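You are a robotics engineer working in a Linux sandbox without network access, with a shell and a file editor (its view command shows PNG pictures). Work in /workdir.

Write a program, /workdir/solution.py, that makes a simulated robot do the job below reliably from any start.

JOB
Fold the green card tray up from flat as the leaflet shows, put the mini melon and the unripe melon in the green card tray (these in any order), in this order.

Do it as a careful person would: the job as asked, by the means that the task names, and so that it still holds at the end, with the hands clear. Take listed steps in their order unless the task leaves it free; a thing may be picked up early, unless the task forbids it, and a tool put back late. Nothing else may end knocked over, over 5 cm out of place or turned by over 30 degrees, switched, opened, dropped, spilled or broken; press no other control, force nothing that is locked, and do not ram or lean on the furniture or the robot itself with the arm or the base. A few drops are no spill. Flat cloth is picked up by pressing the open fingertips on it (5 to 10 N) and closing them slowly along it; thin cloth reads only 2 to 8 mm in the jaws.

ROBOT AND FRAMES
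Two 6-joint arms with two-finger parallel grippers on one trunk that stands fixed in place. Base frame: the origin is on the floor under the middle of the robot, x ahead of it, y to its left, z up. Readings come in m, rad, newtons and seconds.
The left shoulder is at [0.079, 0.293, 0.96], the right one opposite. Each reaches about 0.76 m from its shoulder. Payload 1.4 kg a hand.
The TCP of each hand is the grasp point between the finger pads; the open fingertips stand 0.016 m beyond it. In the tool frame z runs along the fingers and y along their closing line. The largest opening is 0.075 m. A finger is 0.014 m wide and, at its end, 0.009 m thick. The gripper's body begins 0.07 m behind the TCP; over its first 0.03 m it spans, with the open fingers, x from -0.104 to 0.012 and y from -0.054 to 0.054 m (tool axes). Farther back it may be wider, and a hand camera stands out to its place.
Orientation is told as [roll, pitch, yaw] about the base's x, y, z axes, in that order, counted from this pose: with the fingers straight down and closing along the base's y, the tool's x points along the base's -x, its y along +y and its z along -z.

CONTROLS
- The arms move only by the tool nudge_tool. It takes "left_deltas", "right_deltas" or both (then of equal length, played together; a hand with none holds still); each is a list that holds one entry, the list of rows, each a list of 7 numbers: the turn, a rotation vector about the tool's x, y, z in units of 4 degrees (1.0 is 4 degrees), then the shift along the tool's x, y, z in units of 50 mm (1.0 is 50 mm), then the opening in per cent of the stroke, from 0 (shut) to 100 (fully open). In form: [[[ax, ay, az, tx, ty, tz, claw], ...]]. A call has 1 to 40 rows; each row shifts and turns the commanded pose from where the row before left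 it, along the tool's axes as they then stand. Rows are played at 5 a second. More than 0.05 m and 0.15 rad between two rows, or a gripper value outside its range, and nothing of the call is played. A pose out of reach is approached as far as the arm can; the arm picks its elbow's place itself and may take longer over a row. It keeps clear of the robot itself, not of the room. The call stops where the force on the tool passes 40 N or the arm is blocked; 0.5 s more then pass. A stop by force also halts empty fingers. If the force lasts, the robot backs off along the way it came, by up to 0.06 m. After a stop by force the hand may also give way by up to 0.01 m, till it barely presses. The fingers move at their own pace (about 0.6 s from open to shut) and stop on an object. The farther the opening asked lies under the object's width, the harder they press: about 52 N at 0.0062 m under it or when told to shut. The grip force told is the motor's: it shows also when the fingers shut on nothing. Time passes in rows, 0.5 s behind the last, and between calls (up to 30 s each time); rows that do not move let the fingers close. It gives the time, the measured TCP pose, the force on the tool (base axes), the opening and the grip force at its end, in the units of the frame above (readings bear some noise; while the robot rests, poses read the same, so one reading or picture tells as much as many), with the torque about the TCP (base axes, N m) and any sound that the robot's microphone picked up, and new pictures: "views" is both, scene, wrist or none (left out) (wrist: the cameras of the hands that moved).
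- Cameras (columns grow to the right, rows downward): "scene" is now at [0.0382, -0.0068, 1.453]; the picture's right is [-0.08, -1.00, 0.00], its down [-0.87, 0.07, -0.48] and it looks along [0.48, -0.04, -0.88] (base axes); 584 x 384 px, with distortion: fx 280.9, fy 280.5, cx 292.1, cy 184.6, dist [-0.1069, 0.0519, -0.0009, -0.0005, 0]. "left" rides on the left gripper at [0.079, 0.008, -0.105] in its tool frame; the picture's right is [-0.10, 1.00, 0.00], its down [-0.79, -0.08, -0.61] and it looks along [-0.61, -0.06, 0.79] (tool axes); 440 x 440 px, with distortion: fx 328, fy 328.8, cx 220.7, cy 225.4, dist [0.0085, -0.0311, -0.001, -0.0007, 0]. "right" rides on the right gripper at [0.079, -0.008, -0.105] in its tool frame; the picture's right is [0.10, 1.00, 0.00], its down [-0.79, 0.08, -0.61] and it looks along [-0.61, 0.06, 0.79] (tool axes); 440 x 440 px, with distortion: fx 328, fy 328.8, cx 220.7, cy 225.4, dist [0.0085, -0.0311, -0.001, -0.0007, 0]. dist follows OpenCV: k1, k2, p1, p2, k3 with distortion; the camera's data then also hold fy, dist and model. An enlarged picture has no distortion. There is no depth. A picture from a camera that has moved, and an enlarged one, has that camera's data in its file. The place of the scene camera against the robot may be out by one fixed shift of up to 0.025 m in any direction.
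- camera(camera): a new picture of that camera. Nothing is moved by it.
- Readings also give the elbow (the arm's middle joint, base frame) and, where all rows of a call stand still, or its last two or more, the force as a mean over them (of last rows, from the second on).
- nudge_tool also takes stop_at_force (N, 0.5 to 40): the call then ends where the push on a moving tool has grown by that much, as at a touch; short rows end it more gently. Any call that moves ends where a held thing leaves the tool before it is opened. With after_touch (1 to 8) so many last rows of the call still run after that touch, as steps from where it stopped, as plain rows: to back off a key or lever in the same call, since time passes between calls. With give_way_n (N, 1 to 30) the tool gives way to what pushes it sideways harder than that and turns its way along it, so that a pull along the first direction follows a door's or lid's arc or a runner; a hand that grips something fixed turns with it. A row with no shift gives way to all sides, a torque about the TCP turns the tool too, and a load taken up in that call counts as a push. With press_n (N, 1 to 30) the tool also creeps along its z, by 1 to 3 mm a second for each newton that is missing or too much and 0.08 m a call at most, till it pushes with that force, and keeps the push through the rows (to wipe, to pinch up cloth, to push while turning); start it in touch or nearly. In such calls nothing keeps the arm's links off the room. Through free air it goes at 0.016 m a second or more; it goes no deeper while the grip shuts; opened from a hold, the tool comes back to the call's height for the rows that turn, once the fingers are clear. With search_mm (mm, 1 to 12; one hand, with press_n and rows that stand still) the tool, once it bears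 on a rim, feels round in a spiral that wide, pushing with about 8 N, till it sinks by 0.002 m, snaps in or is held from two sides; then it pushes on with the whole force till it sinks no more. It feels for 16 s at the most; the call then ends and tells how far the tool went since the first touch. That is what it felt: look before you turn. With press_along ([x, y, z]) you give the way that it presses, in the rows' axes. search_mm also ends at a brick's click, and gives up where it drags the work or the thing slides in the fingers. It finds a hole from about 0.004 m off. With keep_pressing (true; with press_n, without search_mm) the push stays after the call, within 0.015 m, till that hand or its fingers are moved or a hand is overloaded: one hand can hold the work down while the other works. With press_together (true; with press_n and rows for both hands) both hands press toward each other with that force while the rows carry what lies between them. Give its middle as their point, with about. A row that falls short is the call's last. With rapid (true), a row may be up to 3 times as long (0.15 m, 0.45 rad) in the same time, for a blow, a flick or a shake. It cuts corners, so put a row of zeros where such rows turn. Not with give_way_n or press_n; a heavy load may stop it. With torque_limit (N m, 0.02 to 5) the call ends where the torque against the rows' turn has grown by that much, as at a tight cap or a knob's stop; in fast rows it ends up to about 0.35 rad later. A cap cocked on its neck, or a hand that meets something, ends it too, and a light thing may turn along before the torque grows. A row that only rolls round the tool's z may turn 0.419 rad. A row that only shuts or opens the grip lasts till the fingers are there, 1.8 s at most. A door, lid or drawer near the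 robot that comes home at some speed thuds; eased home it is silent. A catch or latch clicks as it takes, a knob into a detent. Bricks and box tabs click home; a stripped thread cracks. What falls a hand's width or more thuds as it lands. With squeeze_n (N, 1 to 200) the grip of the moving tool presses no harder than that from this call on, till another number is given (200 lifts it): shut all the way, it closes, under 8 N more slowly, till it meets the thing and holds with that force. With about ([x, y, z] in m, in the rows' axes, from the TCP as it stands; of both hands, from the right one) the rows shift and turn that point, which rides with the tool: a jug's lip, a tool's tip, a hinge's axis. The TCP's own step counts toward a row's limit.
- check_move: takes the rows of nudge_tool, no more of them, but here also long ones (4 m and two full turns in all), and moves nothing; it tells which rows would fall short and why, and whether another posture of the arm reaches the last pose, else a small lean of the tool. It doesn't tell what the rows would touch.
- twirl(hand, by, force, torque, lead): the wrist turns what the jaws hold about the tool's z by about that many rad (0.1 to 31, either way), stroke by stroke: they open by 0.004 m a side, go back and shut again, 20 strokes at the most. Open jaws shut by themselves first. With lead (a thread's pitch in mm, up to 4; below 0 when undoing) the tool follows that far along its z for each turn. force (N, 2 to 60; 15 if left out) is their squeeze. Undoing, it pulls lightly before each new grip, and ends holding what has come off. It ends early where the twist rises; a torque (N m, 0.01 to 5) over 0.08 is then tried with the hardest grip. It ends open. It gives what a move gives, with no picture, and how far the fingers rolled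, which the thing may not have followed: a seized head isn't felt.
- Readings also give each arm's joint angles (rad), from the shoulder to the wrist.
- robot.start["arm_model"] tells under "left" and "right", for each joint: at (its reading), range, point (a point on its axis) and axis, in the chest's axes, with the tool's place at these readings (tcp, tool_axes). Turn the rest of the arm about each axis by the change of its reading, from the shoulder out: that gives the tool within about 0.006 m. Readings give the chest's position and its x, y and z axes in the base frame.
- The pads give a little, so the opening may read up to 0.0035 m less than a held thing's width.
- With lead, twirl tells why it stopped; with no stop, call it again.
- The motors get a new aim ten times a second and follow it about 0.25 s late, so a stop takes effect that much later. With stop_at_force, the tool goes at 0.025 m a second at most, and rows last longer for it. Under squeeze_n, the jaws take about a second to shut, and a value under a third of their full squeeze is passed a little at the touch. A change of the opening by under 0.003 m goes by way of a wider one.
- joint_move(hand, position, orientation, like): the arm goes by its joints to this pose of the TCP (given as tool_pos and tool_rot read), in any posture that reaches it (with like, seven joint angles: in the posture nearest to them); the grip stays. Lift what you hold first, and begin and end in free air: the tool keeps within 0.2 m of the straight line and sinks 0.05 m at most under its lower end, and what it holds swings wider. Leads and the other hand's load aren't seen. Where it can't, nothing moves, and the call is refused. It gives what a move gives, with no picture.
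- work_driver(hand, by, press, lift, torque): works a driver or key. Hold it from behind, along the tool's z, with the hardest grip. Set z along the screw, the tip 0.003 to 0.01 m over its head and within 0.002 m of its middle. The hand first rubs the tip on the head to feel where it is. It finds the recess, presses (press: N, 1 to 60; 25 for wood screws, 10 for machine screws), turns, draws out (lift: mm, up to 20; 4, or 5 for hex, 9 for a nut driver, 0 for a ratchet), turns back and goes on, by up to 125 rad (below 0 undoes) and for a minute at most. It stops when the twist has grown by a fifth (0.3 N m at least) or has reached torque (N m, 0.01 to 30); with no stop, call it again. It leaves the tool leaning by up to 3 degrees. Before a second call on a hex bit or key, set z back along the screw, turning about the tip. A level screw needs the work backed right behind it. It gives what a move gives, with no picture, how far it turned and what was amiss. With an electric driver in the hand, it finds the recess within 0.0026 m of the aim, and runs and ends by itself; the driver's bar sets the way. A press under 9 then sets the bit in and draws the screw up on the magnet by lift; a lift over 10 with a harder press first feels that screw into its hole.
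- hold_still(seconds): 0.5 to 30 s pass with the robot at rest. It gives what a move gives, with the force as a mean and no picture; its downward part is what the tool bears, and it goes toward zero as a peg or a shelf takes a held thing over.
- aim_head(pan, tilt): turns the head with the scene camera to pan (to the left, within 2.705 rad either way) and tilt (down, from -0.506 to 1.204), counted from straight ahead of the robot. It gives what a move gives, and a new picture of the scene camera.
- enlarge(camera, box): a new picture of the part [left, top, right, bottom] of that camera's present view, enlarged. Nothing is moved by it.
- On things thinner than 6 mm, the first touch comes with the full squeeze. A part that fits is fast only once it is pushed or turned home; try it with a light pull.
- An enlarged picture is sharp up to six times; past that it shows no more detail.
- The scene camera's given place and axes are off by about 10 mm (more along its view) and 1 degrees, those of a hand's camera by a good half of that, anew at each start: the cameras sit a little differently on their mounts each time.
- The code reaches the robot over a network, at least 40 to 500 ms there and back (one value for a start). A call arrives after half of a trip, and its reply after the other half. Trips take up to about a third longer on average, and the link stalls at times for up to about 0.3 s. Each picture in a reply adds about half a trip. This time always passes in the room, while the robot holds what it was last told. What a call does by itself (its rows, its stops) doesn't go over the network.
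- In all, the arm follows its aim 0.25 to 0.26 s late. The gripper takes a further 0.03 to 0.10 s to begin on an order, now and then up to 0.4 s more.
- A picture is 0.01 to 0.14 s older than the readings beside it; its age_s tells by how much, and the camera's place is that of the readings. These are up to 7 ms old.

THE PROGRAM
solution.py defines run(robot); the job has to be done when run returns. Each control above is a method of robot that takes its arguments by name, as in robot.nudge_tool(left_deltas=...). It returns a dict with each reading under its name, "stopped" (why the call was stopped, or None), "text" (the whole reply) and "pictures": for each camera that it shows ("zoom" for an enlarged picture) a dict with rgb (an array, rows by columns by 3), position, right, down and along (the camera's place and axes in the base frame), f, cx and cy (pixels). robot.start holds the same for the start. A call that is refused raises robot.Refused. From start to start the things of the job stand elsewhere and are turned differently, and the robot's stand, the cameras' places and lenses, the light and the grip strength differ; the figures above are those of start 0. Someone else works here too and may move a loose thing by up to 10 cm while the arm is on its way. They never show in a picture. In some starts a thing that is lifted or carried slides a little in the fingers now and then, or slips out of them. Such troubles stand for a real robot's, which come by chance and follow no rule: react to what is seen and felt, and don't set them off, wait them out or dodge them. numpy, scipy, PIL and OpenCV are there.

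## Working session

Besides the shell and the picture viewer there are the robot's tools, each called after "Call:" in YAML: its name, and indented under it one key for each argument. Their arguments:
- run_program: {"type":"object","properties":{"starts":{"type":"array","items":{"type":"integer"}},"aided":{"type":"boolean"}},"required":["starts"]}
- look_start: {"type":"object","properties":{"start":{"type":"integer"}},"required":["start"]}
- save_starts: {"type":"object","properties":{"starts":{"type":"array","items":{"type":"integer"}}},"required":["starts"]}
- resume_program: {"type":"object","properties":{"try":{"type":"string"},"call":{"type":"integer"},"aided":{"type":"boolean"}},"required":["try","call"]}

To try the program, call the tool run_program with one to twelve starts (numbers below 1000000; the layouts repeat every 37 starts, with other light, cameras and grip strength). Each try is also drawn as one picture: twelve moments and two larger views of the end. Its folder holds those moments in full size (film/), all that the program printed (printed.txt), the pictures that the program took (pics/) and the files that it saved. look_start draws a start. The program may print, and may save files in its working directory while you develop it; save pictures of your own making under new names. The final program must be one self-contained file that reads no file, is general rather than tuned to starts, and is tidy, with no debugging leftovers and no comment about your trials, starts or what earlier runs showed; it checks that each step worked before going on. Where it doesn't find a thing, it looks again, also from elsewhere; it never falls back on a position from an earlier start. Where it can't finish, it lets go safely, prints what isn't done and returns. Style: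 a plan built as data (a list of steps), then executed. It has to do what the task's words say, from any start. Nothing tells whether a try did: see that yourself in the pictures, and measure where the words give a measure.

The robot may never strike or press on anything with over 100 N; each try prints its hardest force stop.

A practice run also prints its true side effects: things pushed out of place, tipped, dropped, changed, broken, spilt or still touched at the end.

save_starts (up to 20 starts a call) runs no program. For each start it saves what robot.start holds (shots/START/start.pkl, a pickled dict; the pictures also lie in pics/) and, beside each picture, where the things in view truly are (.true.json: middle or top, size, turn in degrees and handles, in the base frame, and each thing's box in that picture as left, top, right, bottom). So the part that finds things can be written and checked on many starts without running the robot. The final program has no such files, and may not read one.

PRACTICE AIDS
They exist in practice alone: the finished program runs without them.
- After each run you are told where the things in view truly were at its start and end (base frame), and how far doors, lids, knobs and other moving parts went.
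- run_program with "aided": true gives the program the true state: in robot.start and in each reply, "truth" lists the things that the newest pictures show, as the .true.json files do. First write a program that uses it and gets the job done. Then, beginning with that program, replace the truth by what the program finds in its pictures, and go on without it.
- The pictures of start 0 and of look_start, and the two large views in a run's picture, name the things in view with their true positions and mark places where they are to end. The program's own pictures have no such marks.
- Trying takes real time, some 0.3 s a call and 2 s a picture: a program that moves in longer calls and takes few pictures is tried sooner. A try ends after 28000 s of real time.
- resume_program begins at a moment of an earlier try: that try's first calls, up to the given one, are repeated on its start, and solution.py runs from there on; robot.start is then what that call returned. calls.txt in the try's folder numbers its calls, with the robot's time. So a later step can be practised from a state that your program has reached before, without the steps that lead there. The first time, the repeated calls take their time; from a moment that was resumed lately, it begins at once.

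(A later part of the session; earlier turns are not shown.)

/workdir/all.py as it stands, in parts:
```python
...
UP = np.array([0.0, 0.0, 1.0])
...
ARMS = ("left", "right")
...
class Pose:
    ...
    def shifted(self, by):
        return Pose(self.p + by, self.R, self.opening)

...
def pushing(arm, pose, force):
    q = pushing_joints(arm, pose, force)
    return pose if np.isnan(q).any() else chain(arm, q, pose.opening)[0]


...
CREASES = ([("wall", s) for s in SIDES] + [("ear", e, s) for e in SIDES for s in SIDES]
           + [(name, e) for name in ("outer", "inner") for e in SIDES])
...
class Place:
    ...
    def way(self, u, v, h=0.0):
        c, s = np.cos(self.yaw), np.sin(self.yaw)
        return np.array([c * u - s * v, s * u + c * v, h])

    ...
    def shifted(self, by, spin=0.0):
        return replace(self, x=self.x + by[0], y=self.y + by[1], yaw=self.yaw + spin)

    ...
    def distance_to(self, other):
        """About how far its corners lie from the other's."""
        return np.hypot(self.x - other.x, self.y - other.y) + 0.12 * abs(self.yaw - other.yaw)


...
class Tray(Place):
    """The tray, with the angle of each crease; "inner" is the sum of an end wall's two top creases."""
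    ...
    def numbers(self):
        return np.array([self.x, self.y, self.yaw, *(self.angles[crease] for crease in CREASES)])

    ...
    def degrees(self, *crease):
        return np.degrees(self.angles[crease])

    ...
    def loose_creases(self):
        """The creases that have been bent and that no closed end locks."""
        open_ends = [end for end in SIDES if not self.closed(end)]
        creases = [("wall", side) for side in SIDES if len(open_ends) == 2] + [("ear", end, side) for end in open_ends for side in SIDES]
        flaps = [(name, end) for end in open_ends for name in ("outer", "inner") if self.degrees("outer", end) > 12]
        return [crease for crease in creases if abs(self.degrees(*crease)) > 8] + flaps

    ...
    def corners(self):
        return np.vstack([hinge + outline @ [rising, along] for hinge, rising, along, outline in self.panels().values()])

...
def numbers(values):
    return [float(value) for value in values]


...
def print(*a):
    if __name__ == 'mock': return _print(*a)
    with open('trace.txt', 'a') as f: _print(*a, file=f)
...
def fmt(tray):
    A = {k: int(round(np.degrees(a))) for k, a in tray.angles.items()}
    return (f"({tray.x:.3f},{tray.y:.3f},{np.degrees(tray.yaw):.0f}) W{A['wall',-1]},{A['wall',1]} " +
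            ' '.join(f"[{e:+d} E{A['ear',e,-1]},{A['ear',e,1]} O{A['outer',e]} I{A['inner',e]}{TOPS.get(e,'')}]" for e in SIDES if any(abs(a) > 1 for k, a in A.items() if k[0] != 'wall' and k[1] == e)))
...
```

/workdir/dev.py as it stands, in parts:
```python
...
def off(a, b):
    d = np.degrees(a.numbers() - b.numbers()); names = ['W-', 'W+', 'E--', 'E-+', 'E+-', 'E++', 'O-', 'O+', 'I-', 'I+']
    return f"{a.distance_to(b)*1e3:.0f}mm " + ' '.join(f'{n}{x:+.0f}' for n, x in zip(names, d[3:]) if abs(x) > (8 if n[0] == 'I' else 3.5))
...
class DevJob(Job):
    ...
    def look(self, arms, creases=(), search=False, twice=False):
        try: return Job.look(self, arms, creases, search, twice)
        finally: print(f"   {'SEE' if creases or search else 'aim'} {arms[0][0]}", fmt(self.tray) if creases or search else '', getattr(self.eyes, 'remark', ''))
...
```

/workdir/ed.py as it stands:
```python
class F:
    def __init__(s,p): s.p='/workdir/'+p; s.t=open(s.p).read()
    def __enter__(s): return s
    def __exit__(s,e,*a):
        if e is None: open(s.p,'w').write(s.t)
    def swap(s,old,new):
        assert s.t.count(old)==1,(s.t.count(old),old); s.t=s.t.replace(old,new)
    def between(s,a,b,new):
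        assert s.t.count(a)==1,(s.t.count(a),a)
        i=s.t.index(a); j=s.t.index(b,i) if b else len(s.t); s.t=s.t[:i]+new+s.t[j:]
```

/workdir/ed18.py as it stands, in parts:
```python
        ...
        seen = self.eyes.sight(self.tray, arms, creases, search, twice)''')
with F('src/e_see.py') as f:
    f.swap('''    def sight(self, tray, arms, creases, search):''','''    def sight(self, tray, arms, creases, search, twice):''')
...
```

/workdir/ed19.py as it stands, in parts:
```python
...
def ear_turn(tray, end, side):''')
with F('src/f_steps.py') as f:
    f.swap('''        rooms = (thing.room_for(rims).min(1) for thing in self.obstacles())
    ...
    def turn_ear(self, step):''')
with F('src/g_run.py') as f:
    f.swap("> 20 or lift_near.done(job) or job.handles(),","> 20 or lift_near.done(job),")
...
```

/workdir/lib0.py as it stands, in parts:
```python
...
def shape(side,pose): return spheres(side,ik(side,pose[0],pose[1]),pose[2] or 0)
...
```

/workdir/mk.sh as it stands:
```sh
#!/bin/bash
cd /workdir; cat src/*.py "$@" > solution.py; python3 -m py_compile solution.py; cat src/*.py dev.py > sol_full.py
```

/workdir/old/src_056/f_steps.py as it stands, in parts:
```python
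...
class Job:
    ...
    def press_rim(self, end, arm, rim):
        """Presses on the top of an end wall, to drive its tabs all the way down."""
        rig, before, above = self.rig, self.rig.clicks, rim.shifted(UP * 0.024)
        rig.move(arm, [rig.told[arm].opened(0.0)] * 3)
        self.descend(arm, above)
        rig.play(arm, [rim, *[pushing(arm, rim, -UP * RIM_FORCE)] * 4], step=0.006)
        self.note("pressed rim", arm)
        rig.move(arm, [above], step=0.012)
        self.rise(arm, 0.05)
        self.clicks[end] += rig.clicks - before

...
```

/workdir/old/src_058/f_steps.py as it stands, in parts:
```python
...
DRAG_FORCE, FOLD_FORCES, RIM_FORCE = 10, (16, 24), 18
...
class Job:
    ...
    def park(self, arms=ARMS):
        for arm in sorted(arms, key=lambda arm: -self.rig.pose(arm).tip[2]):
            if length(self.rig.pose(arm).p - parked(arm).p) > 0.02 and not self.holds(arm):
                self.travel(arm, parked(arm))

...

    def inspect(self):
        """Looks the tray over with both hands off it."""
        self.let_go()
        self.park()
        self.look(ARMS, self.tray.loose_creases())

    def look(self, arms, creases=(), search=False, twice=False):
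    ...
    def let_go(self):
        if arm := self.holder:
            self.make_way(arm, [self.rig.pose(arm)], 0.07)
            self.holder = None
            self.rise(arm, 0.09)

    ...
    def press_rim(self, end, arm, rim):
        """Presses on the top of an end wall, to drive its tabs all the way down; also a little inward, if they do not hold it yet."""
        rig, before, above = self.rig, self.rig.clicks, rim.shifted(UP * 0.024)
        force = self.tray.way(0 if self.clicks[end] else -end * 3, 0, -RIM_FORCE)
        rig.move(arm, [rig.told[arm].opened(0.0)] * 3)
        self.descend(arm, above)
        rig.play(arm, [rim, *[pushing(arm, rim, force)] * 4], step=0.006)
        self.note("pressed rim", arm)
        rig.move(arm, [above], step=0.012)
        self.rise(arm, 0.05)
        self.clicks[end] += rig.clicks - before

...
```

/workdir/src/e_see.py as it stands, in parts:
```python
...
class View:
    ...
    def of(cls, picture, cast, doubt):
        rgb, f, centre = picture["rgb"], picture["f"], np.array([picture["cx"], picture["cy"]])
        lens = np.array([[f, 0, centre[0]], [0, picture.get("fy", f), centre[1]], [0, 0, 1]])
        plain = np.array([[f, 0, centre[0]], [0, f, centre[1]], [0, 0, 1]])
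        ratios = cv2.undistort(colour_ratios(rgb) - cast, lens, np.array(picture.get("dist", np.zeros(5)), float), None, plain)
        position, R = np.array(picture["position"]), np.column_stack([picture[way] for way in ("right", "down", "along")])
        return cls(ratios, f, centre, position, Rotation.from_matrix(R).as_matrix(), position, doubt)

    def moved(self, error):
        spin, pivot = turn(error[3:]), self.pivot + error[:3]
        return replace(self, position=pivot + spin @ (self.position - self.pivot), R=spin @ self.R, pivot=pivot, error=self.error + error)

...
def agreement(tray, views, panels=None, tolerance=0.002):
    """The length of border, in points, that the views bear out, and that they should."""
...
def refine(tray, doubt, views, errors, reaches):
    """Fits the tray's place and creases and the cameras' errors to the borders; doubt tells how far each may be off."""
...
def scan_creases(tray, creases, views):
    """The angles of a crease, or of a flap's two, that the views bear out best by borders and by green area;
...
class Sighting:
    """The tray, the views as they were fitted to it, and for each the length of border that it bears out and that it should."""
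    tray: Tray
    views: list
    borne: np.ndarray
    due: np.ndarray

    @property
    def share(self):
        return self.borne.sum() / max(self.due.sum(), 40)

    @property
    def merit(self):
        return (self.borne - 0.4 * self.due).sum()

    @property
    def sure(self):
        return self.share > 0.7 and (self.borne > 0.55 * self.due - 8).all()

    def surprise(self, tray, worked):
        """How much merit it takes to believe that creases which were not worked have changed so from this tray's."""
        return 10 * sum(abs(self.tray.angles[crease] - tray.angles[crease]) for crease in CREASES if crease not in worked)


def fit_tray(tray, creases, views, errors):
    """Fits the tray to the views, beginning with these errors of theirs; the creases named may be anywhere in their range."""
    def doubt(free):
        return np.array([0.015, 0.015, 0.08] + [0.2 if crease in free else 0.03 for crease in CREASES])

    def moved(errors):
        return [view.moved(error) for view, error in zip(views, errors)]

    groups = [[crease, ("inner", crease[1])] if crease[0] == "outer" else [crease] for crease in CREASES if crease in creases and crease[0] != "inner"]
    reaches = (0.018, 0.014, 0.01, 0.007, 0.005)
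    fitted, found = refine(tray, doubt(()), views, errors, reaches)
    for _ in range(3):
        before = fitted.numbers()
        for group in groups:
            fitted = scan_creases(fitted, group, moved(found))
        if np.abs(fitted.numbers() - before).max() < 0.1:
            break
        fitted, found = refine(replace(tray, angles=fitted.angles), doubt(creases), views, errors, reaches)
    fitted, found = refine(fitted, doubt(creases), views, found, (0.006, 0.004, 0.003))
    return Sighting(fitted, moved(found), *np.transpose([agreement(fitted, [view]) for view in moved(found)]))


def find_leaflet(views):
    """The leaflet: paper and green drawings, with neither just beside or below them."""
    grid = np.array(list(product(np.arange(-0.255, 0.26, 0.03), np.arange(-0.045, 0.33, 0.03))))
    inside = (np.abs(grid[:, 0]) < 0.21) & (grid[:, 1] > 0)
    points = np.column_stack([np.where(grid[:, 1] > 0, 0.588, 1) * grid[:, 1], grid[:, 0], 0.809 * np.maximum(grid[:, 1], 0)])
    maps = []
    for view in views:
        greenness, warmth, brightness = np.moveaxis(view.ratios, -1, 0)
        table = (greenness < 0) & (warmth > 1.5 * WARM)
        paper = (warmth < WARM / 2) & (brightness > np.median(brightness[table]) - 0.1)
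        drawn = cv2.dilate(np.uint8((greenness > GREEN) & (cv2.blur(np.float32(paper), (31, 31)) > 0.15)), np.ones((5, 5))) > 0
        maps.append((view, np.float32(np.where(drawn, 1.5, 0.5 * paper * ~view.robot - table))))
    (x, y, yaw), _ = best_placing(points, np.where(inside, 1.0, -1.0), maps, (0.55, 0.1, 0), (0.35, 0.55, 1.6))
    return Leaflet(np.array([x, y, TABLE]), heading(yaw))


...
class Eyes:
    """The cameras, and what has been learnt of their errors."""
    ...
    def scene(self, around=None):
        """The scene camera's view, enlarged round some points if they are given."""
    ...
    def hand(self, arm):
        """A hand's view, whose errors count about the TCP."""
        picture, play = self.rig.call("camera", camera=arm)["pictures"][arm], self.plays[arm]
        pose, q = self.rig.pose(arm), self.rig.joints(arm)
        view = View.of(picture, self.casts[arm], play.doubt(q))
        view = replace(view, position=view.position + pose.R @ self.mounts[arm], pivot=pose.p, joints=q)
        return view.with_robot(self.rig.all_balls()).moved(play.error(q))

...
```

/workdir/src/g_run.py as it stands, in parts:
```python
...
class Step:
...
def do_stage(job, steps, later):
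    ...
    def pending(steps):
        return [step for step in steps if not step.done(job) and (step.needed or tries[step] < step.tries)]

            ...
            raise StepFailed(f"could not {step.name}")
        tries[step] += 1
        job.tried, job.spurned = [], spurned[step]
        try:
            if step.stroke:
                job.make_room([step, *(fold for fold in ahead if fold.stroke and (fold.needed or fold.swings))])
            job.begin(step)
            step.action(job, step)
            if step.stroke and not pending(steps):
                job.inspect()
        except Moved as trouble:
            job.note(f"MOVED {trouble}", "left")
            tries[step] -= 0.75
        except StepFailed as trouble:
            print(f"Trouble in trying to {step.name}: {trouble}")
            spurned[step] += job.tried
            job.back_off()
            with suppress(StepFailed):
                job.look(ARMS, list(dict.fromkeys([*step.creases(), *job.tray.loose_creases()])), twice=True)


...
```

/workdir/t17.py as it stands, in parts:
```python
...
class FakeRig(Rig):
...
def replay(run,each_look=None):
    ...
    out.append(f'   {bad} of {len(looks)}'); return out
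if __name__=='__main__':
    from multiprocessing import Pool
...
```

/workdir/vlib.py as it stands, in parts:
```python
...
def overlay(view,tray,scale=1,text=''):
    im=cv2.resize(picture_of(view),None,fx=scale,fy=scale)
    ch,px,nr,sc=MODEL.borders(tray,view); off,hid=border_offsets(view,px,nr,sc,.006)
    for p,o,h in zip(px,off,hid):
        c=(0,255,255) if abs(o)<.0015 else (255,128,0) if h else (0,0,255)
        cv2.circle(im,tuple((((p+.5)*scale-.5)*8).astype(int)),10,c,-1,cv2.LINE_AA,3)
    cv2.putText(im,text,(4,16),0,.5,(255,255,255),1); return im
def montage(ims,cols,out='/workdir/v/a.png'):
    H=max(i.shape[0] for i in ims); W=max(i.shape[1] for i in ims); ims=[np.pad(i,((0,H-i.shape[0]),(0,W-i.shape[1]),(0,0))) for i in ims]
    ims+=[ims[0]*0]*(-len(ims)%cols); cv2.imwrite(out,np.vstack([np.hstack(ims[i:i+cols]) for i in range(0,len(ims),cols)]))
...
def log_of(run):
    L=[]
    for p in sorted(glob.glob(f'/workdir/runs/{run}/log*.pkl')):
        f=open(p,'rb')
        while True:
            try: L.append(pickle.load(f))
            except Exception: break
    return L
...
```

```bash
cd /workdir && cat > t60.py <<'EOF'
exec(open('t17.py').read().split("if __name__")[0])
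run,n=sys.argv[1],int(sys.argv[2])
L=log_of(run); FakeRig.N=int(run.split('start')[1]); rig=FakeRig(L); eyes=Eyes(rig); eyes.casts=rig.casts
it=next(it for it in L if it[0]=='sight' and it[1]<=n<=it[2])
_,first,last,guess,arms,creases,search,serr,mounts,got,errs,share,true=it
eyes.scene_error=serr; eyes.scene_doubt=np.repeat([0.001,0.002],3); eyes.mounts=mounts
rig.span=[k for k in range(first,last+1) if rig.calls[k][5]]
g=Tray.of(guess); T=Tray.of(true); print(fmt(g),'|',fmt(T))
hands=[eyes.hand(a) for a in arms]; views=[eyes.scene(g.corners()),*hands]; still=[np.zeros(6)]*len(views)
out=[]
for name,start,cr in (('asis',g,creases),('true angles',replace(g,angles=T.angles),()),('noscan',g,()),('true, scan',replace(g,angles=T.angles),creases)):
    s=fit_tray(start,cr,views,still); print(name,fmt(s.tray),round(s.share,2),round(s.merit),s.borne.round(),s.due.round()); out.append(s)
montage([cv2.resize(overlay(v,s.tray),None,fx=500/max(v.ratios.shape[:2]),fy=500/max(v.ratios.shape[:2])) for s in out[:2] for v in s.views],len(views))
EOF
python3 t60.py 058_start215 525
```

```text
(0.441,0.090,-90) W88,76 [-1 E70,60 O3 I-1] [+1 E87,95 O7 I-6] | (0.435,0.094,-91) W79,77 [-1 E92,99 O0 I0] [+1 E95,92 O6 I-3]
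asis (0.439,0.091,-90) W88,76 [-1 E70,60 O3 I-1] [+1 E-2,93 O6 I-7] 0.76 107 [118. 109.] [172. 127.]
true angles (0.445,0.089,-91) W80,77 [-1 E92,99 O0 I0] [+1 E95,91 O6 I-3] 0.9 125 [101. 122.] [119. 128.]
noscan (0.440,0.091,-90) W88,76 [-1 E70,60 O3 I-1] [+1 E87,93 O6 I-6] 0.66 75 [93. 95.] [150. 132.]
true, scan (0.445,0.089,-91) W80,77 [-1 E92,99 O0 I0] [+1 E95,91 O6 I-3] 0.9 124 [101. 122.] [119. 128.]
```

```bash
cd /workdir && cat >> t60.py <<'EOF'
def doubt(free): return np.array([0.015, 0.015, 0.08] + [0.2 if crease in free else 0.03 for crease in CREASES])
import time
for cr in (creases,[*creases,*g.loose_creases()]):
    t=time.time()
    f,e=refine(g,doubt(cr),views,still,(0.018, 0.014, 0.01, 0.007, 0.005)); f,e=refine(f,doubt(cr),views,e,(0.006,0.004,0.003))
    V=[v.moved(x) for v,x in zip(views,e)]; s=Sighting(f,V,*np.transpose([agreement(f,[v]) for v in V])); print('free',fmt(s.tray),round(s.share,2),round(s.merit),round(time.time()-t,1))
EOF
for n in 511 525 539 553; do python3 t60.py 058_start215 $n | grep -v "^true, \|^noscan"; done
```

```text
(0.447,0.090,-92) W88,79 [-1 E70,60 O3 I-1] [+1 E87,95 O7 I-6] | (0.435,0.094,-91) W81,77 [-1 E92,99 O0 I0] [+1 E95,92 O6 I-3]
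asis (0.439,0.091,-90) W89,78 [-1 E70,60 O3 I-1] [+1 E-2,93 O6 I-7] 0.78 103 [109. 104.] [152. 123.]
true angles (0.445,0.090,-91) W81,77 [-1 E92,99 O0 I0] [+1 E95,91 O6 I-3] 0.91 125 [100. 123.] [116. 131.]
free (0.444,0.090,-91) W82,78 [-1 E70,60 O3 I-1] [+1 E96,91 O7 I-6] 0.91 126 0.2
free (0.444,0.090,-91) W82,76 [-1 E70,60 O3 I-1] [+1 E95,91 O7 I-6] 0.91 127 0.2
(0.441,0.090,-90) W88,76 [-1 E70,60 O3 I-1] [+1 E87,95 O7 I-6] | (0.435,0.094,-91) W79,77 [-1 E92,99 O0 I0] [+1 E95,92 O6 I-3]
asis (0.439,0.091,-90) W88,76 [-1 E70,60 O3 I-1] [+1 E-2,93 O6 I-7] 0.76 107 [118. 109.] [172. 127.]
true angles (0.445,0.089,-91) W80,77 [-1 E92,99 O0 I0] [+1 E95,91 O6 I-3] 0.9 125 [101. 122.] [119. 128.]
free (0.440,0.091,-90) W87,76 [-1 E70,60 O4 I0] [+1 E96,92 O7 I-6] 0.74 97 0.3
free (0.440,0.091,-90) W88,78 [-1 E68,60 O4 I0] [+1 E95,91 O7 I-6] 0.73 94 0.3
(0.440,0.089,-89) W88,75 [-1 E70,60 O4 I0] [+1 E87,95 O7 I-6] | (0.435,0.094,-91) W78,77 [-1 E92,99 O0 I0] [+1 E95,92 O6 I-3]
asis (0.439,0.091,-89) W89,75 [-1 E69,60 O4 I0] [+1 E-3,93 O6 I-7] 0.75 102 [107. 110.] [160. 128.]
true angles (0.445,0.089,-91) W79,77 [-1 E92,99 O0 I0] [+1 E95,91 O7 I-3] 0.91 121 [ 96. 121.] [110. 129.]
free (0.439,0.091,-89) W88,75 [-1 E70,60 O4 I0] [+1 E98,93 O6 I-6] 0.72 93 0.3
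free (0.439,0.091,-89) W88,79 [-1 E67,60 O4 I0] [+1 E95,91 O7 I-6] 0.72 90 0.6
(0.440,0.089,-89) W89,75 [-1 E67,60 O4 I0] [+1 E87,94 O7 I-5] | (0.435,0.094,-91) W78,77 [-1 E92,98 O0 I0] [+1 E95,92 O6 I-3]
asis (0.438,0.091,-89) W89,76 [-1 E67,60 O4 I0] [+1 E-3,93 O6 I-6] 0.75 99 [102. 110.] [153. 128.]
true angles (0.445,0.089,-91) W78,77 [-1 E92,98 O0 I0] [+1 E95,91 O7 I-3] 0.91 121 [ 96. 120.] [111. 127.]
free (0.439,0.091,-89) W89,76 [-1 E67,60 O4 I0] [+1 E98,92 O6 I-6] 0.71 84 0.4
free (0.439,0.091,-89) W89,78 [-1 E65,60 O4 I0] [+1 E96,91 O7 I-5] 0.69 79 0.3
```

```bash
cd /workdir && python3 - <<'EOF'
from ed import F
s=open('src/e_see.py').read()
i=s.index('def fit_tray(tray'); j=s.index('def find_leaflet')
s=s[:i]+'''def fit_tray(tray, creases, views, errors):
    """Fits the tray to the views, beginning with these errors of theirs; the creases named may be anywhere in their range."""
    def fit(start, free, errors, reaches=(0.018, 0.014, 0.01, 0.007, 0.005)):
        doubt = np.array([0.015, 0.015, 0.08] + [0.2 if crease in free else 0.03 for crease in CREASES])
        fitted, found = refine(start, doubt, views, errors, reaches)
        moved = [view.moved(error) for view, error in zip(views, found)]
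        return Sighting(fitted, moved, found, *np.transpose([agreement(fitted, [view]) for view in moved]))

    groups = [[crease, ("inner", crease[1])] if crease[0] == "outer" else [crease] for crease in CREASES if crease in creases and crease[0] != "inner"]
    seen = max((fit(tray, free, errors) for free in {(), tuple(creases)}), key=lambda seen: seen.merit)
    for _ in range(3):
        scanned = seen.tray
        for group in groups:
            scanned = scan_creases(scanned, group, seen.views)
        if np.abs(scanned.numbers() - seen.tray.numbers()).max() < 0.1:
            break
        seen = fit(replace(tray, angles=scanned.angles), creases, errors)
    return fit(seen.tray, creases, seen.errors, (0.006, 0.004, 0.003))


'''+s[j:]
s=s.replace('''    """The tray, the views as they were fitted to it, and for each the length of border that it bears out and that it should."""
    tray: Tray
    views: list
''','''    """The tray, the views as they were fitted to it, and for each its error and the length of border that it bears out and that it should."""
    tray: Tray
    views: list
    errors: np.ndarray
''')
open('src/e_see.py','w').write(s)
with F('src/f_steps.py') as f:
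    f.swap('''    def inspect(self):
        """Looks the tray over with both hands off it."""
        self.let_go()
        self.park()
        self.look(ARMS, self.tray.loose_creases())
''','''    def inspect(self, creases=()):
        """Looks the tray over with both hands off it."""
        self.let_go()
        self.park()
        self.look(ARMS, [*creases, *self.tray.loose_creases()])
''')
    f.swap('''        """Presses on the top of an end wall, to drive its tabs all the way down; also a little inward, if they do not hold it yet."""
        rig, before, above = self.rig, self.rig.clicks, rim.shifted(UP * 0.024)
        force = self.tray.way(0 if self.clicks[end] else -end * 3, 0, -RIM_FORCE)
''','''        """Presses on the top of an end wall, over its inner side, to drive its tabs all the way down."""
        rig, before, rim = self.rig, self.rig.clicks, rim.shifted(self.tray.way(-end * 0.004, 0))
        above = rim.shifted(UP * 0.024)
''')
    f.swap('pushing(arm, rim, force)','pushing(arm, rim, -UP * RIM_FORCE)')
with F('src/g_run.py') as f:
    f.swap('''            if step.stroke and not pending(steps):
                job.inspect()
''','''            if step.stroke and not pending(steps):
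                job.inspect()
            elif step.stroke and tries[step] >= 2 and not step.done(job):
                job.inspect(step.creases())
''')
    f.swap('list(dict.fromkeys([*step.creases(), *job.tray.loose_creases()]))','[*step.creases(), *job.tray.loose_creases()]')
EOF
./mk.sh dev.py; cat > t61.py <<'EOF'
"""compare new Eyes with logged results"""
exec(open('t17.py').read().split("if __name__")[0])
def one(run):
    out=[]
    def f(it,s):
        got,T=Tray.of(it[9]),Tray.of(it[-1]); d=np.degrees(s.tray.numbers()-got.numbers())[3:]
        if np.abs(d).max()>5 or s.tray.distance_to(got)>.005: out.append(f"  {it[1]} {it[5][:1]} old s{it[-2]:.2f} {off(got,T)} | new s{s.share:.2f} {off(s.tray,T)}")
    replay(run,f); return run,out
if __name__=='__main__':
    from multiprocessing import Pool
    for run,out in Pool(2).imap(one,sys.argv[1:]): print(run); print('\n'.join(out),flush=True)
EOF
nproc; ls runs | grep 058 | tr '\n' ' '; timeout 560 python3 t61.py 058_start215 058_start209 058_start186 058_start200 058_start201 058_start203 2>&1 | cut -c1-170
```

```text
2
058_start186 058_start192 058_start198 058_start200 058_start201 058_start203 058_start208 058_start209 058_start210 058_start215 058_start216 058_start218 058_start215
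  118 (('wall', -1),) old s0.84 14mm  | new s0.86 9mm 
  181 () old s0.49 119mm W++7 E---4 E-++30 E+-+13 E+++45 | new s0.90 10mm 
  297 () old s0.88 9mm E---8 E-+-12 | new s0.88 9mm E---8
  326 [('wall', -1)] old s0.87 10mm  | new s0.87 10mm E---13
  483 () old s0.69 19mm E-+-39 E+--100 E+++14 | new s0.86 9mm 
  497 () old s0.76 14mm E---22 E-+-39 E+--98 | new s0.74 14mm E---7 E-+-39 E+--99 E+++5
  511 (('ear', 1, -1),) old s0.78 7mm W-+8 E---22 E-+-39 E+--97 | new s0.89 11mm E---22 E-+-39
  514 () old s0.62 10mm W-+7 E---23 E-+-39 E+--96 | new s0.74 11mm E---23 E-+-39 E+--96
  542 () old s0.59 10mm W-+11 E---25 E-+-39 E+--97 O-+4 | new s0.86 11mm E---7 E-+-27 E+--97
058_start209
  209 [('ear', -1, -1)] old s0.91 9mm  | new s0.88 9mm E---7
058_start186
  70 (('wall', 1),) old s0.91 12mm W-+10 | new s0.91 13mm W-+10 W++11
058_start200

058_start201

058_start203
```

```bash
cd /workdir && timeout 500 python3 mock.py 13 6 2>&1 | tail -5 | cut -c1-200; ./mk.sh dev.py; cp -r src old/src_059
```

```text
13 (0.297,0.147,-58)  28s cpu 0 costs  Trouble e ; Trouble     try: G['run'](R) ; Trouble          ~~~~~~~~^^^ ; Trouble   File "solution.py", line 2275, in run ; Trouble     job.survey() ; Trouble   
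6 (0.481,0.207,-82)  28s cpu 0 costs  Trouble e ; Trouble     try: G['run'](R) ; Trouble          ~~~~~~~~^^^ ; Trouble   File "solution.py", line 2275, in run ; Trouble     job.survey() ; Trouble    
```

Call:
run_program:
  starts: [300,301,302,303,304,305,306,307,308,309,310,311]

```text
start 300: the program ran to its end; ended at 1093 s after 500 calls; force stops 0; side effects: none; picture: runs/059_start300/film.png
truly, at the start (base frame, m): green card tray middle [0.295, 0.093, 0.741], turned -48.0 degrees; mini melon middle [0.735, -0.118, 0.772], turned 9.0 degrees; green card tray inside top [0.298, 0.096, 0.743], turned -48.0 degrees; unripe melon middle [0.72, -0.02, 0.772], turned -171.0 degrees; green card tray back wall middle [0.37, 0.161, 0.741], turned to 0.0 degrees (shut 90.0, open 0.0); green card tray left back ear middle [0.267, 0.272, 0.741], turned to 0.0 degrees (shut 90.0, open 0.0); green card tray left outer wall middle [0.191, 0.208, 0.741], turned to 0.0 degrees (shut 90.0, open 0.0); green card tray right back ear middle [0.471, 0.049, 0.741], turned to 0.0 degrees (shut 90.0, open 0.0); green card tray left wall top middle [0.167, 0.233, 0.741], turned to 0.0 degrees (shut 90.0, open 0.0); green card tray front wall middle [0.221, 0.025, 0.741], turned to 0.0 degrees (shut 90.0, open 0.0); green card tray right outer wall middle [0.4, -0.021, 0.741], turned to 0.0 degrees (shut 90.0, open 0.0); green card tray left inner wall middle [0.144, 0.259, 0.741], turned to 0.0 degrees (shut 90.0, open 0.0); green card tray right wall top middle [0.424, -0.047, 0.741], turned to 0.0 degrees (shut 90.0, open 0.0); green card tray left front ear middle [0.12, 0.138, 0.741], turned to 0.0 degrees (shut 90.0, open 0.0); leaflet middle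 [0.632, 0.322, 0.873], turned -44.0 degrees; green card tray right front ear middle [0.324, -0.085, 0.741], turned to 0.0 degrees (shut 90.0, open 0.0)
truly, at the end (base frame, m): green card tray middle [0.403, 0.051, 0.741], turned -101.0 degrees; mini melon middle [0.402, 0.109, 0.77], turned 3.0 degrees; green card tray inside top [0.407, 0.05, 0.743], turned -101.0 degrees; unripe melon middle [0.4, -0.006, 0.77], turned -109.0 degrees; green card tray right wall top middle [0.38, -0.067, 0.804], turned to 93.8 degrees (shut 90.0, open 0.0); green card tray right outer wall middle [0.379, -0.07, 0.773], turned to 89.6 degrees (shut 90.0, open 0.0); green card tray right inner wall middle [0.381, -0.063, 0.773], turned to 85.6 degrees (shut 90.0, open 0.0); green card tray left wall top middle [0.426, 0.169, 0.804], turned to 93.9 degrees (shut 90.0, open 0.0); green card tray left front ear middle [0.388, 0.176, 0.772], turned to 89.6 degrees (shut 90.0, open 0.0); green card tray left outer wall middle [0.426, 0.173, 0.773], turned to 89.6 degrees (shut 90.0, open 0.0); green card tray left inner wall middle [0.425, 0.166, 0.773], turned to 85.5 degrees (shut 90.0, open 0.0); leaflet middle [0.635, 0.326, 0.873], turned -45.0 degrees
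truly, parts that move: green card tray back wall turns from 90 (shut) to 0 (open) degrees: 0 at the start, 0 to 158.8 on the way, 91.1 at the end; green card tray left back ear turns from 90 (shut) to 0 (open) degrees: 0 at the start, -71.1 to 164 on the way, 89.6 at the end; green card tray left outer wall turns from 90 (shut) to 0 (open) degrees: 0 at the start, -0.1 to 90.4 on the way, 89.6 at the end; green card tray right back ear turns from 90 (shut) to 0 (open) degrees: 0 at the start, -71.1 to 155.4 on the way, 89.6 at the end; green card tray left wall top turns from 90 (shut) to 0 (open) degrees: 0 at the start, -0.8 to 98.2 on the way, 93.9 at the end; green card tray front wall turns from 90 (shut) to 0 (open) degrees: 0 at the start, 0 to 150.2 on the way, 89.6 at the end; green card tray right outer wall turns from 90 (shut) to 0 (open) degrees: 0 at the start, 0 to 90.5 on the way, 89.6 at the end; green card tray left inner wall turns from 90 (shut) to 0 (open) degrees: 0 at the start, -0.4 to 110.2 on the way, 85.5 at the end

start 301: the program ran to its end; ended at 1342 s after 567 calls; force stops 0; side effects: none; picture: runs/059_start301/film.png
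truly, at the start (base frame, m): green card tray middle [0.314, 0.112, 0.741], turned -33.0 degrees; mini melon middle [0.726, -0.048, 0.772], turned 124.0 degrees; green card tray inside top [0.316, 0.116, 0.743], turned -33.0 degrees; unripe melon middle [0.643, -0.102, 0.772], turned -56.0 degrees; green card tray back wall middle [0.369, 0.197, 0.741], turned to 0.0 degrees (shut 90.0, open 0.0); green card tray left outer wall middle [0.184, 0.196, 0.741], turned to 0.0 degrees (shut 90.0, open 0.0); green card tray left back ear middle [0.241, 0.277, 0.741], turned to 0.0 degrees (shut 90.0, open 0.0); green card tray left wall top middle [0.155, 0.215, 0.741], turned to 0.0 degrees (shut 90.0, open 0.0); green card tray front wall middle [0.26, 0.028, 0.741], turned to 0.0 degrees (shut 90.0, open 0.0); green card tray left front ear middle [0.133, 0.111, 0.741], turned to 0.0 degrees (shut 90.0, open 0.0); green card tray left inner wall middle [0.126, 0.234, 0.741], turned to 0.0 degrees (shut 90.0, open 0.0); green card tray right outer wall middle [0.444, 0.028, 0.741], turned to 0.0 degrees (shut 90.0, open 0.0); green card tray right back ear middle [0.495, 0.114, 0.741], turned to 0.0 degrees (shut 90.0, open 0.0); green card tray right front ear middle [0.387, -0.053, 0.741], turned to 0.0 degrees (shut 90.0, open 0.0); green card tray right wall top middle [0.474, 0.009, 0.741], turned to 0.0 degrees (shut 90.0, open 0.0); leaflet middle [0.592, 0.311, 0.873], turned -25.0 degrees
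truly, at the end (base frame, m): green card tray middle [0.352, -0.015, 0.741], turned -77.0 degrees; mini melon middle [0.338, 0.053, 0.77], turned 93.0 degrees; green card tray inside top [0.356, -0.014, 0.743], turned -77.0 degrees; unripe melon middle [0.356, -0.06, 0.77], turned -76.0 degrees; green card tray right wall top middle [0.379, -0.132, 0.804], turned to 93.9 degrees (shut 90.0, open 0.0); green card tray right outer wall middle [0.38, -0.135, 0.773], turned to 89.6 degrees (shut 90.0, open 0.0); green card tray right inner wall middle [0.378, -0.129, 0.773], turned to 85.5 degrees (shut 90.0, open 0.0); green card tray right back ear middle [0.418, -0.123, 0.774], turned to 89.6 degrees (shut 90.0, open 0.0); leaflet middle [0.592, 0.312, 0.873], turned -25.0 degrees; green card tray front wall middle [0.285, -0.031, 0.773], turned to 91.1 degrees (shut 90.0, open 0.0); green card tray left wall top middle [0.325, 0.102, 0.804], turned to 93.2 degrees (shut 90.0, open 0.0); green card tray back wall middle [0.421, 0.001, 0.773], turned to 86.4 degrees (shut 90.0, open 0.0); green card tray left back ear middle [0.364, 0.111, 0.774], turned to 89.6 degrees (shut 90.0, open 0.0); green card tray left outer wall middle [0.324, 0.105, 0.773], turned to 89.6 degrees (shut 90.0, open 0.0); green card tray left inner wall middle [0.326, 0.098, 0.773], turned to 86.1 degrees (shut 90.0, open 0.0)
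truly, parts that move: green card tray back wall turns from 90 (shut) to 0 (open) degrees: 0 at the start, 0 to 145.5 on the way, 86.4 at the end; green card tray left outer wall turns from 90 (shut) to 0 (open) degrees: 0 at the start, 0 to 90.4 on the way, 89.6 at the end; green card tray left back ear turns from 90 (shut) to 0 (open) degrees: 0 at the start, -25.3 to 153.4 on the way, 89.6 at the end; green card tray left wall top turns from 90 (shut) to 0 (open) degrees: 0 at the start, 0 to 98 on the way, 93.2 at the end; green card tray front wall turns from 90 (shut) to 0 (open) degrees: 0 at the start, 0 to 156.3 on the way, 91.1 at the end; green card tray left front ear turns from 90 (shut) to 0 (open) degrees: 0 at the start, -63 to 161.6 on the way, 89.7 at the end; green card tray left inner wall turns from 90 (shut) to 0 (open) degrees: 0 at the start, -0.3 to 110.3 on the way, 86.1 at the end; green card tray right outer wall turns from 90 (shut) to 0 (open) degrees: 0 at the start, 0 to 90.6 on the way, 89.6 at the end

start 302: the program ran to its end; ended at 1186 s after 526 calls; force stops 0; side effects: none; picture: runs/059_start302/film.png
truly, at the start (base frame, m): green card tray middle [0.481, 0.207, 0.741], turned -82.0 degrees; mini melon middle [0.52, -0.167, 0.772], turned -165.0 degrees; green card tray inside top [0.485, 0.208, 0.743], turned -82.0 degrees; unripe melon middle [0.544, -0.263, 0.772], turned 15.0 degrees; green card tray front wall middle [0.381, 0.194, 0.741], turned to 0.0 degrees (shut 90.0, open 0.0); green card tray right front ear middle [0.403, 0.044, 0.741], turned to 0.0 degrees (shut 90.0, open 0.0); green card tray left front ear middle [0.362, 0.344, 0.741], turned to 0.0 degrees (shut 90.0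, open 0.0); green card tray right outer wall middle [0.502, 0.054, 0.741], turned to 0.0 degrees (shut 90.0, open 0.0); green card tray right wall top middle [0.507, 0.019, 0.741], turned to 0.0 degrees (shut 90.0, open 0.0); green card tray left outer wall middle [0.46, 0.361, 0.741], turned to 0.0 degrees (shut 90.0, open 0.0); green card tray back wall middle [0.581, 0.221, 0.741], turned to 0.0 degrees (shut 90.0, open 0.0); green card tray right inner wall middle [0.511, -0.015, 0.741], turned to 0.0 degrees (shut 90.0, open 0.0); green card tray left wall top middle [0.456, 0.395, 0.741], turned to 0.0 degrees (shut 90.0, open 0.0); green card tray right back ear middle [0.6, 0.071, 0.741], turned to 0.0 degrees (shut 90.0, open 0.0); green card tray left inner wall middle [0.451, 0.429, 0.741], turned to 0.0 degrees (shut 90.0, open 0.0); green card tray left back ear middle [0.559, 0.37, 0.741], turned to 0.0 degrees (shut 90.0, open 0.0)
truly, at the end (base frame, m): green card tray middle [0.399, 0.077, 0.741], turned -94.0 degrees; mini melon middle [0.402, 0.014, 0.77], turned -94.0 degrees; green card tray inside top [0.403, 0.076, 0.743], turned -94.0 degrees; unripe melon middle [0.404, 0.109, 0.77], turned 107.0 degrees; green card tray left wall top middle [0.407, 0.197, 0.804], turned to 94.3 degrees (shut 90.0, open 0.0); green card tray right wall top middle [0.392, -0.043, 0.804], turned to 93.4 degrees (shut 90.0, open 0.0); green card tray left outer wall middle [0.407, 0.2, 0.773], turned to 89.6 degrees (shut 90.0, open 0.0); green card tray right outer wall middle [0.392, -0.047, 0.773], turned to 89.6 degrees (shut 90.0, open 0.0); green card tray left inner wall middle [0.406, 0.193, 0.773], turned to 85.1 degrees (shut 90.0, open 0.0);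 green card tray right front ear middle [0.355, -0.041, 0.771], turned to 89.6 degrees (shut 90.0, open 0.0); melon rest middle [0.532, -0.215, 0.744], turned -165.0 degrees; green card tray right inner wall middle [0.392, -0.04, 0.773], turned to 86.0 degrees (shut 90.0, open 0.0)
truly, parts that move: green card tray front wall turns from 90 (shut) to 0 (open) degrees: 0 at the start, 0 to 148.9 on the way, 91.2 at the end; green card tray right front ear turns from 90 (shut) to 0 (open) degrees: 0 at the start, -35.8 to 160.5 on the way, 89.6 at the end; green card tray left front ear turns from 90 (shut) to 0 (open) degrees: 0 at the start, -35.8 to 153.2 on the way, 89.6 at the end; green card tray right outer wall turns from 90 (shut) to 0 (open) degrees: 0 at the start, 0 to 90.5 on the way, 89.6 at the end; green card tray right wall top turns from 90 (shut) to 0 (open) degrees: 0 at the start, -0.8 to 98.8 on the way, 93.4 at the end; green card tray left outer wall turns from 90 (shut) to 0 (open) degrees: 0 at the start, 0 to 90.4 on the way, 89.6 at the end; green card tray back wall turns from 90 (shut) to 0 (open) degrees: 0 at the start, 0 to 152.1 on the way, 90.1 at the end; green card tray right inner wall turns from 90 (shut) to 0 (open) degrees: 0 at the start, -0.4 to 111 on the way, 86 at the end

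start 303: the program ran to its end; ended at 1121 s after 550 calls; force stops 0; side effects: none; picture: runs/059_start303/film.png
truly, at the start (base frame, m): green card tray middle [0.395, 0.134, 0.741], turned -67.0 degrees; mini melon middle [0.755, -0.154, 0.772], turned 23.0 degrees; green card tray inside top [0.399, 0.135, 0.743], turned -67.0 degrees; unripe melon middle [0.719, -0.062, 0.772], turned -157.0 degrees; green card tray left inner wall middle [0.306, 0.339, 0.741], turned to 0.0 degrees (shut 90.0, open 0.0); green card tray left wall top middle [0.32, 0.308, 0.741], turned to 0.0 degrees (shut 90.0, open 0.0); green card tray left back ear middle [0.426, 0.312, 0.741], turned to 0.0 degrees (shut 90.0, open 0.0); green card tray left outer wall middle [0.334, 0.276, 0.741], turned to 0.0 degrees (shut 90.0, open 0.0); green card tray left front ear middle [0.244, 0.233, 0.741], turned to 0.0 degrees (shut 90.0, open 0.0); leaflet middle [0.665, 0.374, 0.873], turned -45.0 degrees
truly, at the end (base frame, m): green card tray middle [0.381, 0.115, 0.741], turned -92.0 degrees; mini melon middle [0.372, 0.161, 0.77], turned 33.0 degrees; green card tray inside top [0.385, 0.115, 0.743], turned -92.0 degrees; unripe melon middle [0.38, 0.068, 0.77], turned 146.0 degrees; green card tray left wall top middle [0.385, 0.235, 0.804], turned to 92.3 degrees (shut 90.0, open 0.0); green card tray left outer wall middle [0.385, 0.238, 0.773], turned to 89.6 degrees (shut 90.0, open 0.0); green card tray left inner wall middle [0.385, 0.231, 0.773], turned to 87.1 degrees (shut 90.0, open 0.0); green card tray left back ear middle [0.423, 0.234, 0.772], turned to 89.6 degrees (shut 90.0, open 0.0); green card tray right wall top middle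 [0.378, -0.005, 0.804], turned to 92.7 degrees (shut 90.0, open 0.0); green card tray right outer wall middle [0.378, -0.008, 0.773], turned to 89.6 degrees (shut 90.0, open 0.0); green card tray front wall middle [0.313, 0.117, 0.773], turned to 91.2 degrees (shut 90.0, open 0.0); green card tray right front ear middle [0.341, -0.004, 0.771], turned to 89.6 degrees (shut 90.0, open 0.0); green card tray right inner wall middle [0.378, -0.001, 0.773], turned to 86.7 degrees (shut 90.0, open 0.0); green card tray right back ear middle [0.416, -0.006, 0.772], turned to 89.6 degrees (shut 90.0, open 0.0); leaflet middle [0.665, 0.374, 0.873], turned -45.0 degrees; green card tray back wall middle [0.45, 0.113, 0.773], turned to 90.0 degrees (shut 90.0, open 0.0)
truly, parts that move: green card tray left inner wall turns from 90 (shut) to 0 (open) degrees: 0 at the start, -0.3 to 109.8 on the way, 87.1 at the end; green card tray left wall top turns from 90 (shut) to 0 (open) degrees: 0 at the start, -0.6 to 99.3 on the way, 92.3 at the end; green card tray left back ear turns from 90 (shut) to 0 (open) degrees: 0 at the start, -47.6 to 157.7 on the way, 89.6 at the end; green card tray left outer wall turns from 90 (shut) to 0 (open) degrees: 0 at the start, -0.1 to 90.4 on the way, 89.6 at the end; green card tray left front ear turns from 90 (shut) to 0 (open) degrees: 0 at the start, -46.9 to 151.1 on the way, 89.6 at the end; green card tray right front ear turns from 90 (shut) to 0 (open) degrees: 0 at the start, -46.9 to 165.1 on the way, 89.6 at the end; green card tray right inner wall turns from 90 (shut) to 0 (open) degrees: 0 at the start, 0 to 110.2 on the way, 86.7 at the end; green card tray right wall top turns from 90 (shut) to 0 (open) degrees: 0 at the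 start, -0.3 to 98.3 on the way, 92.7 at the end

start 304: the program ran to its end; ended at 1580 s after 778 calls; force stops 2, the hardest at 40 N; side effects: none; picture: runs/059_start304/film.png
truly, at the start (base frame, m): green card tray middle [0.504, 0.197, 0.741], turned -97.0 degrees; mini melon middle [0.491, -0.254, 0.772], turned -174.0 degrees; green card tray inside top [0.508, 0.197, 0.743], turned -97.0 degrees; unripe melon middle [0.499, -0.353, 0.772], turned 6.0 degrees; green card tray right inner wall middle [0.475, -0.025, 0.741], turned to 0.0 degrees (shut 90.0, open 0.0); green card tray right front ear middle [0.386, 0.06, 0.741], turned to 0.0 degrees (shut 90.0, open 0.0); green card tray right wall top middle [0.48, 0.009, 0.741], turned to 0.0 degrees (shut 90.0, open 0.0); green card tray front wall middle [0.404, 0.21, 0.741], turned to 0.0 degrees (shut 90.0, open 0.0); green card tray right outer wall middle [0.484, 0.043, 0.741], turned to 0.0 degrees (shut 90.0, open 0.0); melon rest middle [0.495, -0.304, 0.744], turned -174.0 degrees; green card tray left front ear middle [0.425, 0.36, 0.741], turned to 0.0 degrees (shut 90.0, open 0.0); green card tray right back ear middle [0.583, 0.035, 0.741], turned to 0.0 degrees (shut 90.0, open 0.0); green card tray left outer wall middle [0.524, 0.351, 0.741], turned to 0.0 degrees (shut 90.0, open 0.0); green card tray back wall middle [0.604, 0.184, 0.741], turned to 0.0 degrees (shut 90.0, open 0.0); green card tray left wall top middle [0.528, 0.385, 0.741], turned to 0.0 degrees (shut 90.0, open 0.0); green card tray left inner wall middle [0.533, 0.42, 0.741], turned to 0.0 degrees (shut 90.0, open 0.0)
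truly, at the end (base frame, m): green card tray middle [0.457, 0.031, 0.741], turned -96.0 degrees; mini melon middle [0.457, -0.028, 0.77], turned -156.0 degrees; green card tray inside top [0.461, 0.031, 0.743], turned -96.0 degrees; unripe melon middle [0.467, 0.066, 0.77], turned 46.0 degrees; green card tray right wall top middle [0.445, -0.088, 0.804], turned to 92.5 degrees (shut 90.0, open 0.0); melon rest middle [0.495, -0.304, 0.744], turned -174.0 degrees; green card tray right outer wall middle [0.445, -0.092, 0.773], turned to 89.6 degrees (shut 90.0, open 0.0); green card tray right inner wall middle [0.446, -0.084, 0.773], turned to 86.9 degrees (shut 90.0, open 0.0); green card tray right back ear middle [0.485, -0.092, 0.774], turned to 89.6 degrees (shut 90.0, open 0.0); green card tray left wall top middle [0.469, 0.151, 0.806], turned to 69.4 degrees (shut 90.0, open 0.0); green card tray left outer wall middle [0.469, 0.154, 0.773], turned to 89.9 degrees (shut 90.0, open 0.0); green card tray left inner wall middle [0.468, 0.147, 0.776], turned to 109.0 degrees (shut 90.0, open 0.0)
truly, parts that move: green card tray right inner wall turns from 90 (shut) to 0 (open) degrees: 0 at the start, -0.6 to 109.7 on the way, 86.9 at the end; green card tray right front ear turns from 90 (shut) to 0 (open) degrees: 0 at the start, -57.6 to 152.6 on the way, 89.6 at the end; green card tray right wall top turns from 90 (shut) to 0 (open) degrees: 0 at the start, -1 to 97.7 on the way, 92.5 at the end; green card tray front wall turns from 90 (shut) to 0 (open) degrees: 0 at the start, 0 to 154.7 on the way, 90.6 at the end; green card tray right outer wall turns from 90 (shut) to 0 (open) degrees: 0 at the start, 0 to 90.4 on the way, 89.6 at the end;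 green card tray left front ear turns from 90 (shut) to 0 (open) degrees: 0 at the start, -57.6 to 154.6 on the way, 89.6 at the end; green card tray right back ear turns from 90 (shut) to 0 (open) degrees: 0 at the start, -28.6 to 160.9 on the way, 89.6 at the end; green card tray left outer wall turns from 90 (shut) to 0 (open) degrees: 0 at the start, -0.3 to 90.4 on the way, 89.9 at the end

start 305: the program ran to its end; ended at 1153 s after 512 calls; force stops 0; side effects: none; picture: runs/059_start305/film.png
truly, at the start (base frame, m): green card tray middle [0.438, 0.131, 0.741], turned -44.0 degrees; mini melon middle [0.666, -0.244, 0.772], turned 2.0 degrees; green card tray inside top [0.441, 0.134, 0.743], turned -44.0 degrees; unripe melon middle [0.664, -0.145, 0.772], turned -178.0 degrees; green card tray left outer wall middle [0.326, 0.239, 0.741], turned to 0.0 degrees (shut 90.0, open 0.0); green card tray left wall top middle [0.301, 0.263, 0.741], turned to 0.0 degrees (shut 90.0, open 0.0); green card tray left back ear middle [0.398, 0.307, 0.741], turned to 0.0 degrees (shut 90.0, open 0.0); green card tray left front ear middle [0.26, 0.165, 0.741], turned to 0.0 degrees (shut 90.0, open 0.0); green card tray back wall middle [0.508, 0.204, 0.741], turned to 0.0 degrees (shut 90.0, open 0.0); green card tray left inner wall middle [0.277, 0.287, 0.741], turned to 0.0 degrees (shut 90.0, open 0.0); green card tray front wall middle [0.368, 0.059, 0.741], turned to 0.0 degrees (shut 90.0, open 0.0); green card tray right outer wall middle [0.55, 0.024, 0.741], turned to 0.0 degrees (shut 90.0, open 0.0); green card tray right back ear middle [0.616, 0.098, 0.741], turned to 0.0 degrees (shut 90.0, open 0.0); green card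 tray right front ear middle [0.478, -0.045, 0.741], turned to 0.0 degrees (shut 90.0, open 0.0); green card tray right wall top middle [0.575, -0.001, 0.741], turned to 0.0 degrees (shut 90.0, open 0.0); leaflet middle [0.666, 0.372, 0.873], turned -52.0 degrees
truly, at the end (base frame, m): green card tray middle [0.401, 0.072, 0.741], turned -88.0 degrees; mini melon middle [0.393, 0.12, 0.77], turned 88.0 degrees; green card tray inside top [0.405, 0.072, 0.743], turned -88.0 degrees; unripe melon middle [0.399, 0.027, 0.77], turned 123.0 degrees; green card tray left wall top middle [0.397, 0.192, 0.805], turned to 88.2 degrees (shut 90.0, open 0.0); green card tray right wall top middle [0.405, -0.048, 0.804], turned to 92.8 degrees (shut 90.0, open 0.0); green card tray left outer wall middle [0.396, 0.195, 0.773], turned to 89.6 degrees (shut 90.0, open 0.0); green card tray left inner wall middle [0.397, 0.188, 0.774], turned to 91.2 degrees (shut 90.0, open 0.0); green card tray right outer wall middle [0.405, -0.051, 0.773], turned to 89.6 degrees (shut 90.0, open 0.0); green card tray right inner wall middle [0.405, -0.044, 0.773], turned to 86.6 degrees (shut 90.0, open 0.0); leaflet middle [0.666, 0.372, 0.873], turned -52.0 degrees; green card tray front wall middle [0.332, 0.07, 0.773], turned to 91.0 degrees (shut 90.0, open 0.0)
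truly, parts that move: green card tray left outer wall turns from 90 (shut) to 0 (open) degrees: 0 at the start, -0.6 to 90.4 on the way, 89.6 at the end; green card tray left wall top turns from 90 (shut) to 0 (open) degrees: 0 at the start, -0.7 to 98.3 on the way, 88.2 at the end; green card tray left back ear turns from 90 (shut) to 0 (open) degrees: 0 at the start, -62.7 to 159.5 on the way, 89.6 at the end; green card tray left front ear turns from 90 (shut) to 0 (open) degrees: 0 at the start, -68.1 to 152.6 on the way, 89.6 at the end; green card tray back wall turns from 90 (shut) to 0 (open) degrees: 0 at the start, 0 to 156.2 on the way, 90.2 at the end; green card tray left inner wall turns from 90 (shut) to 0 (open) degrees: 0 at the start, -0.3 to 112.3 on the way, 91.2 at the end; green card tray front wall turns from 90 (shut) to 0 (open) degrees: 0 at the start, 0 to 157.9 on the way, 91 at the end; green card tray right outer wall turns from 90 (shut) to 0 (open) degrees: 0 at the start, 0 to 90.6 on the way, 89.6 at the end

start 306: the program ran to its end; ended at 1345 s after 609 calls; force stops 1, the hardest at 40 N; side effects: none; picture: runs/059_start306/film.png
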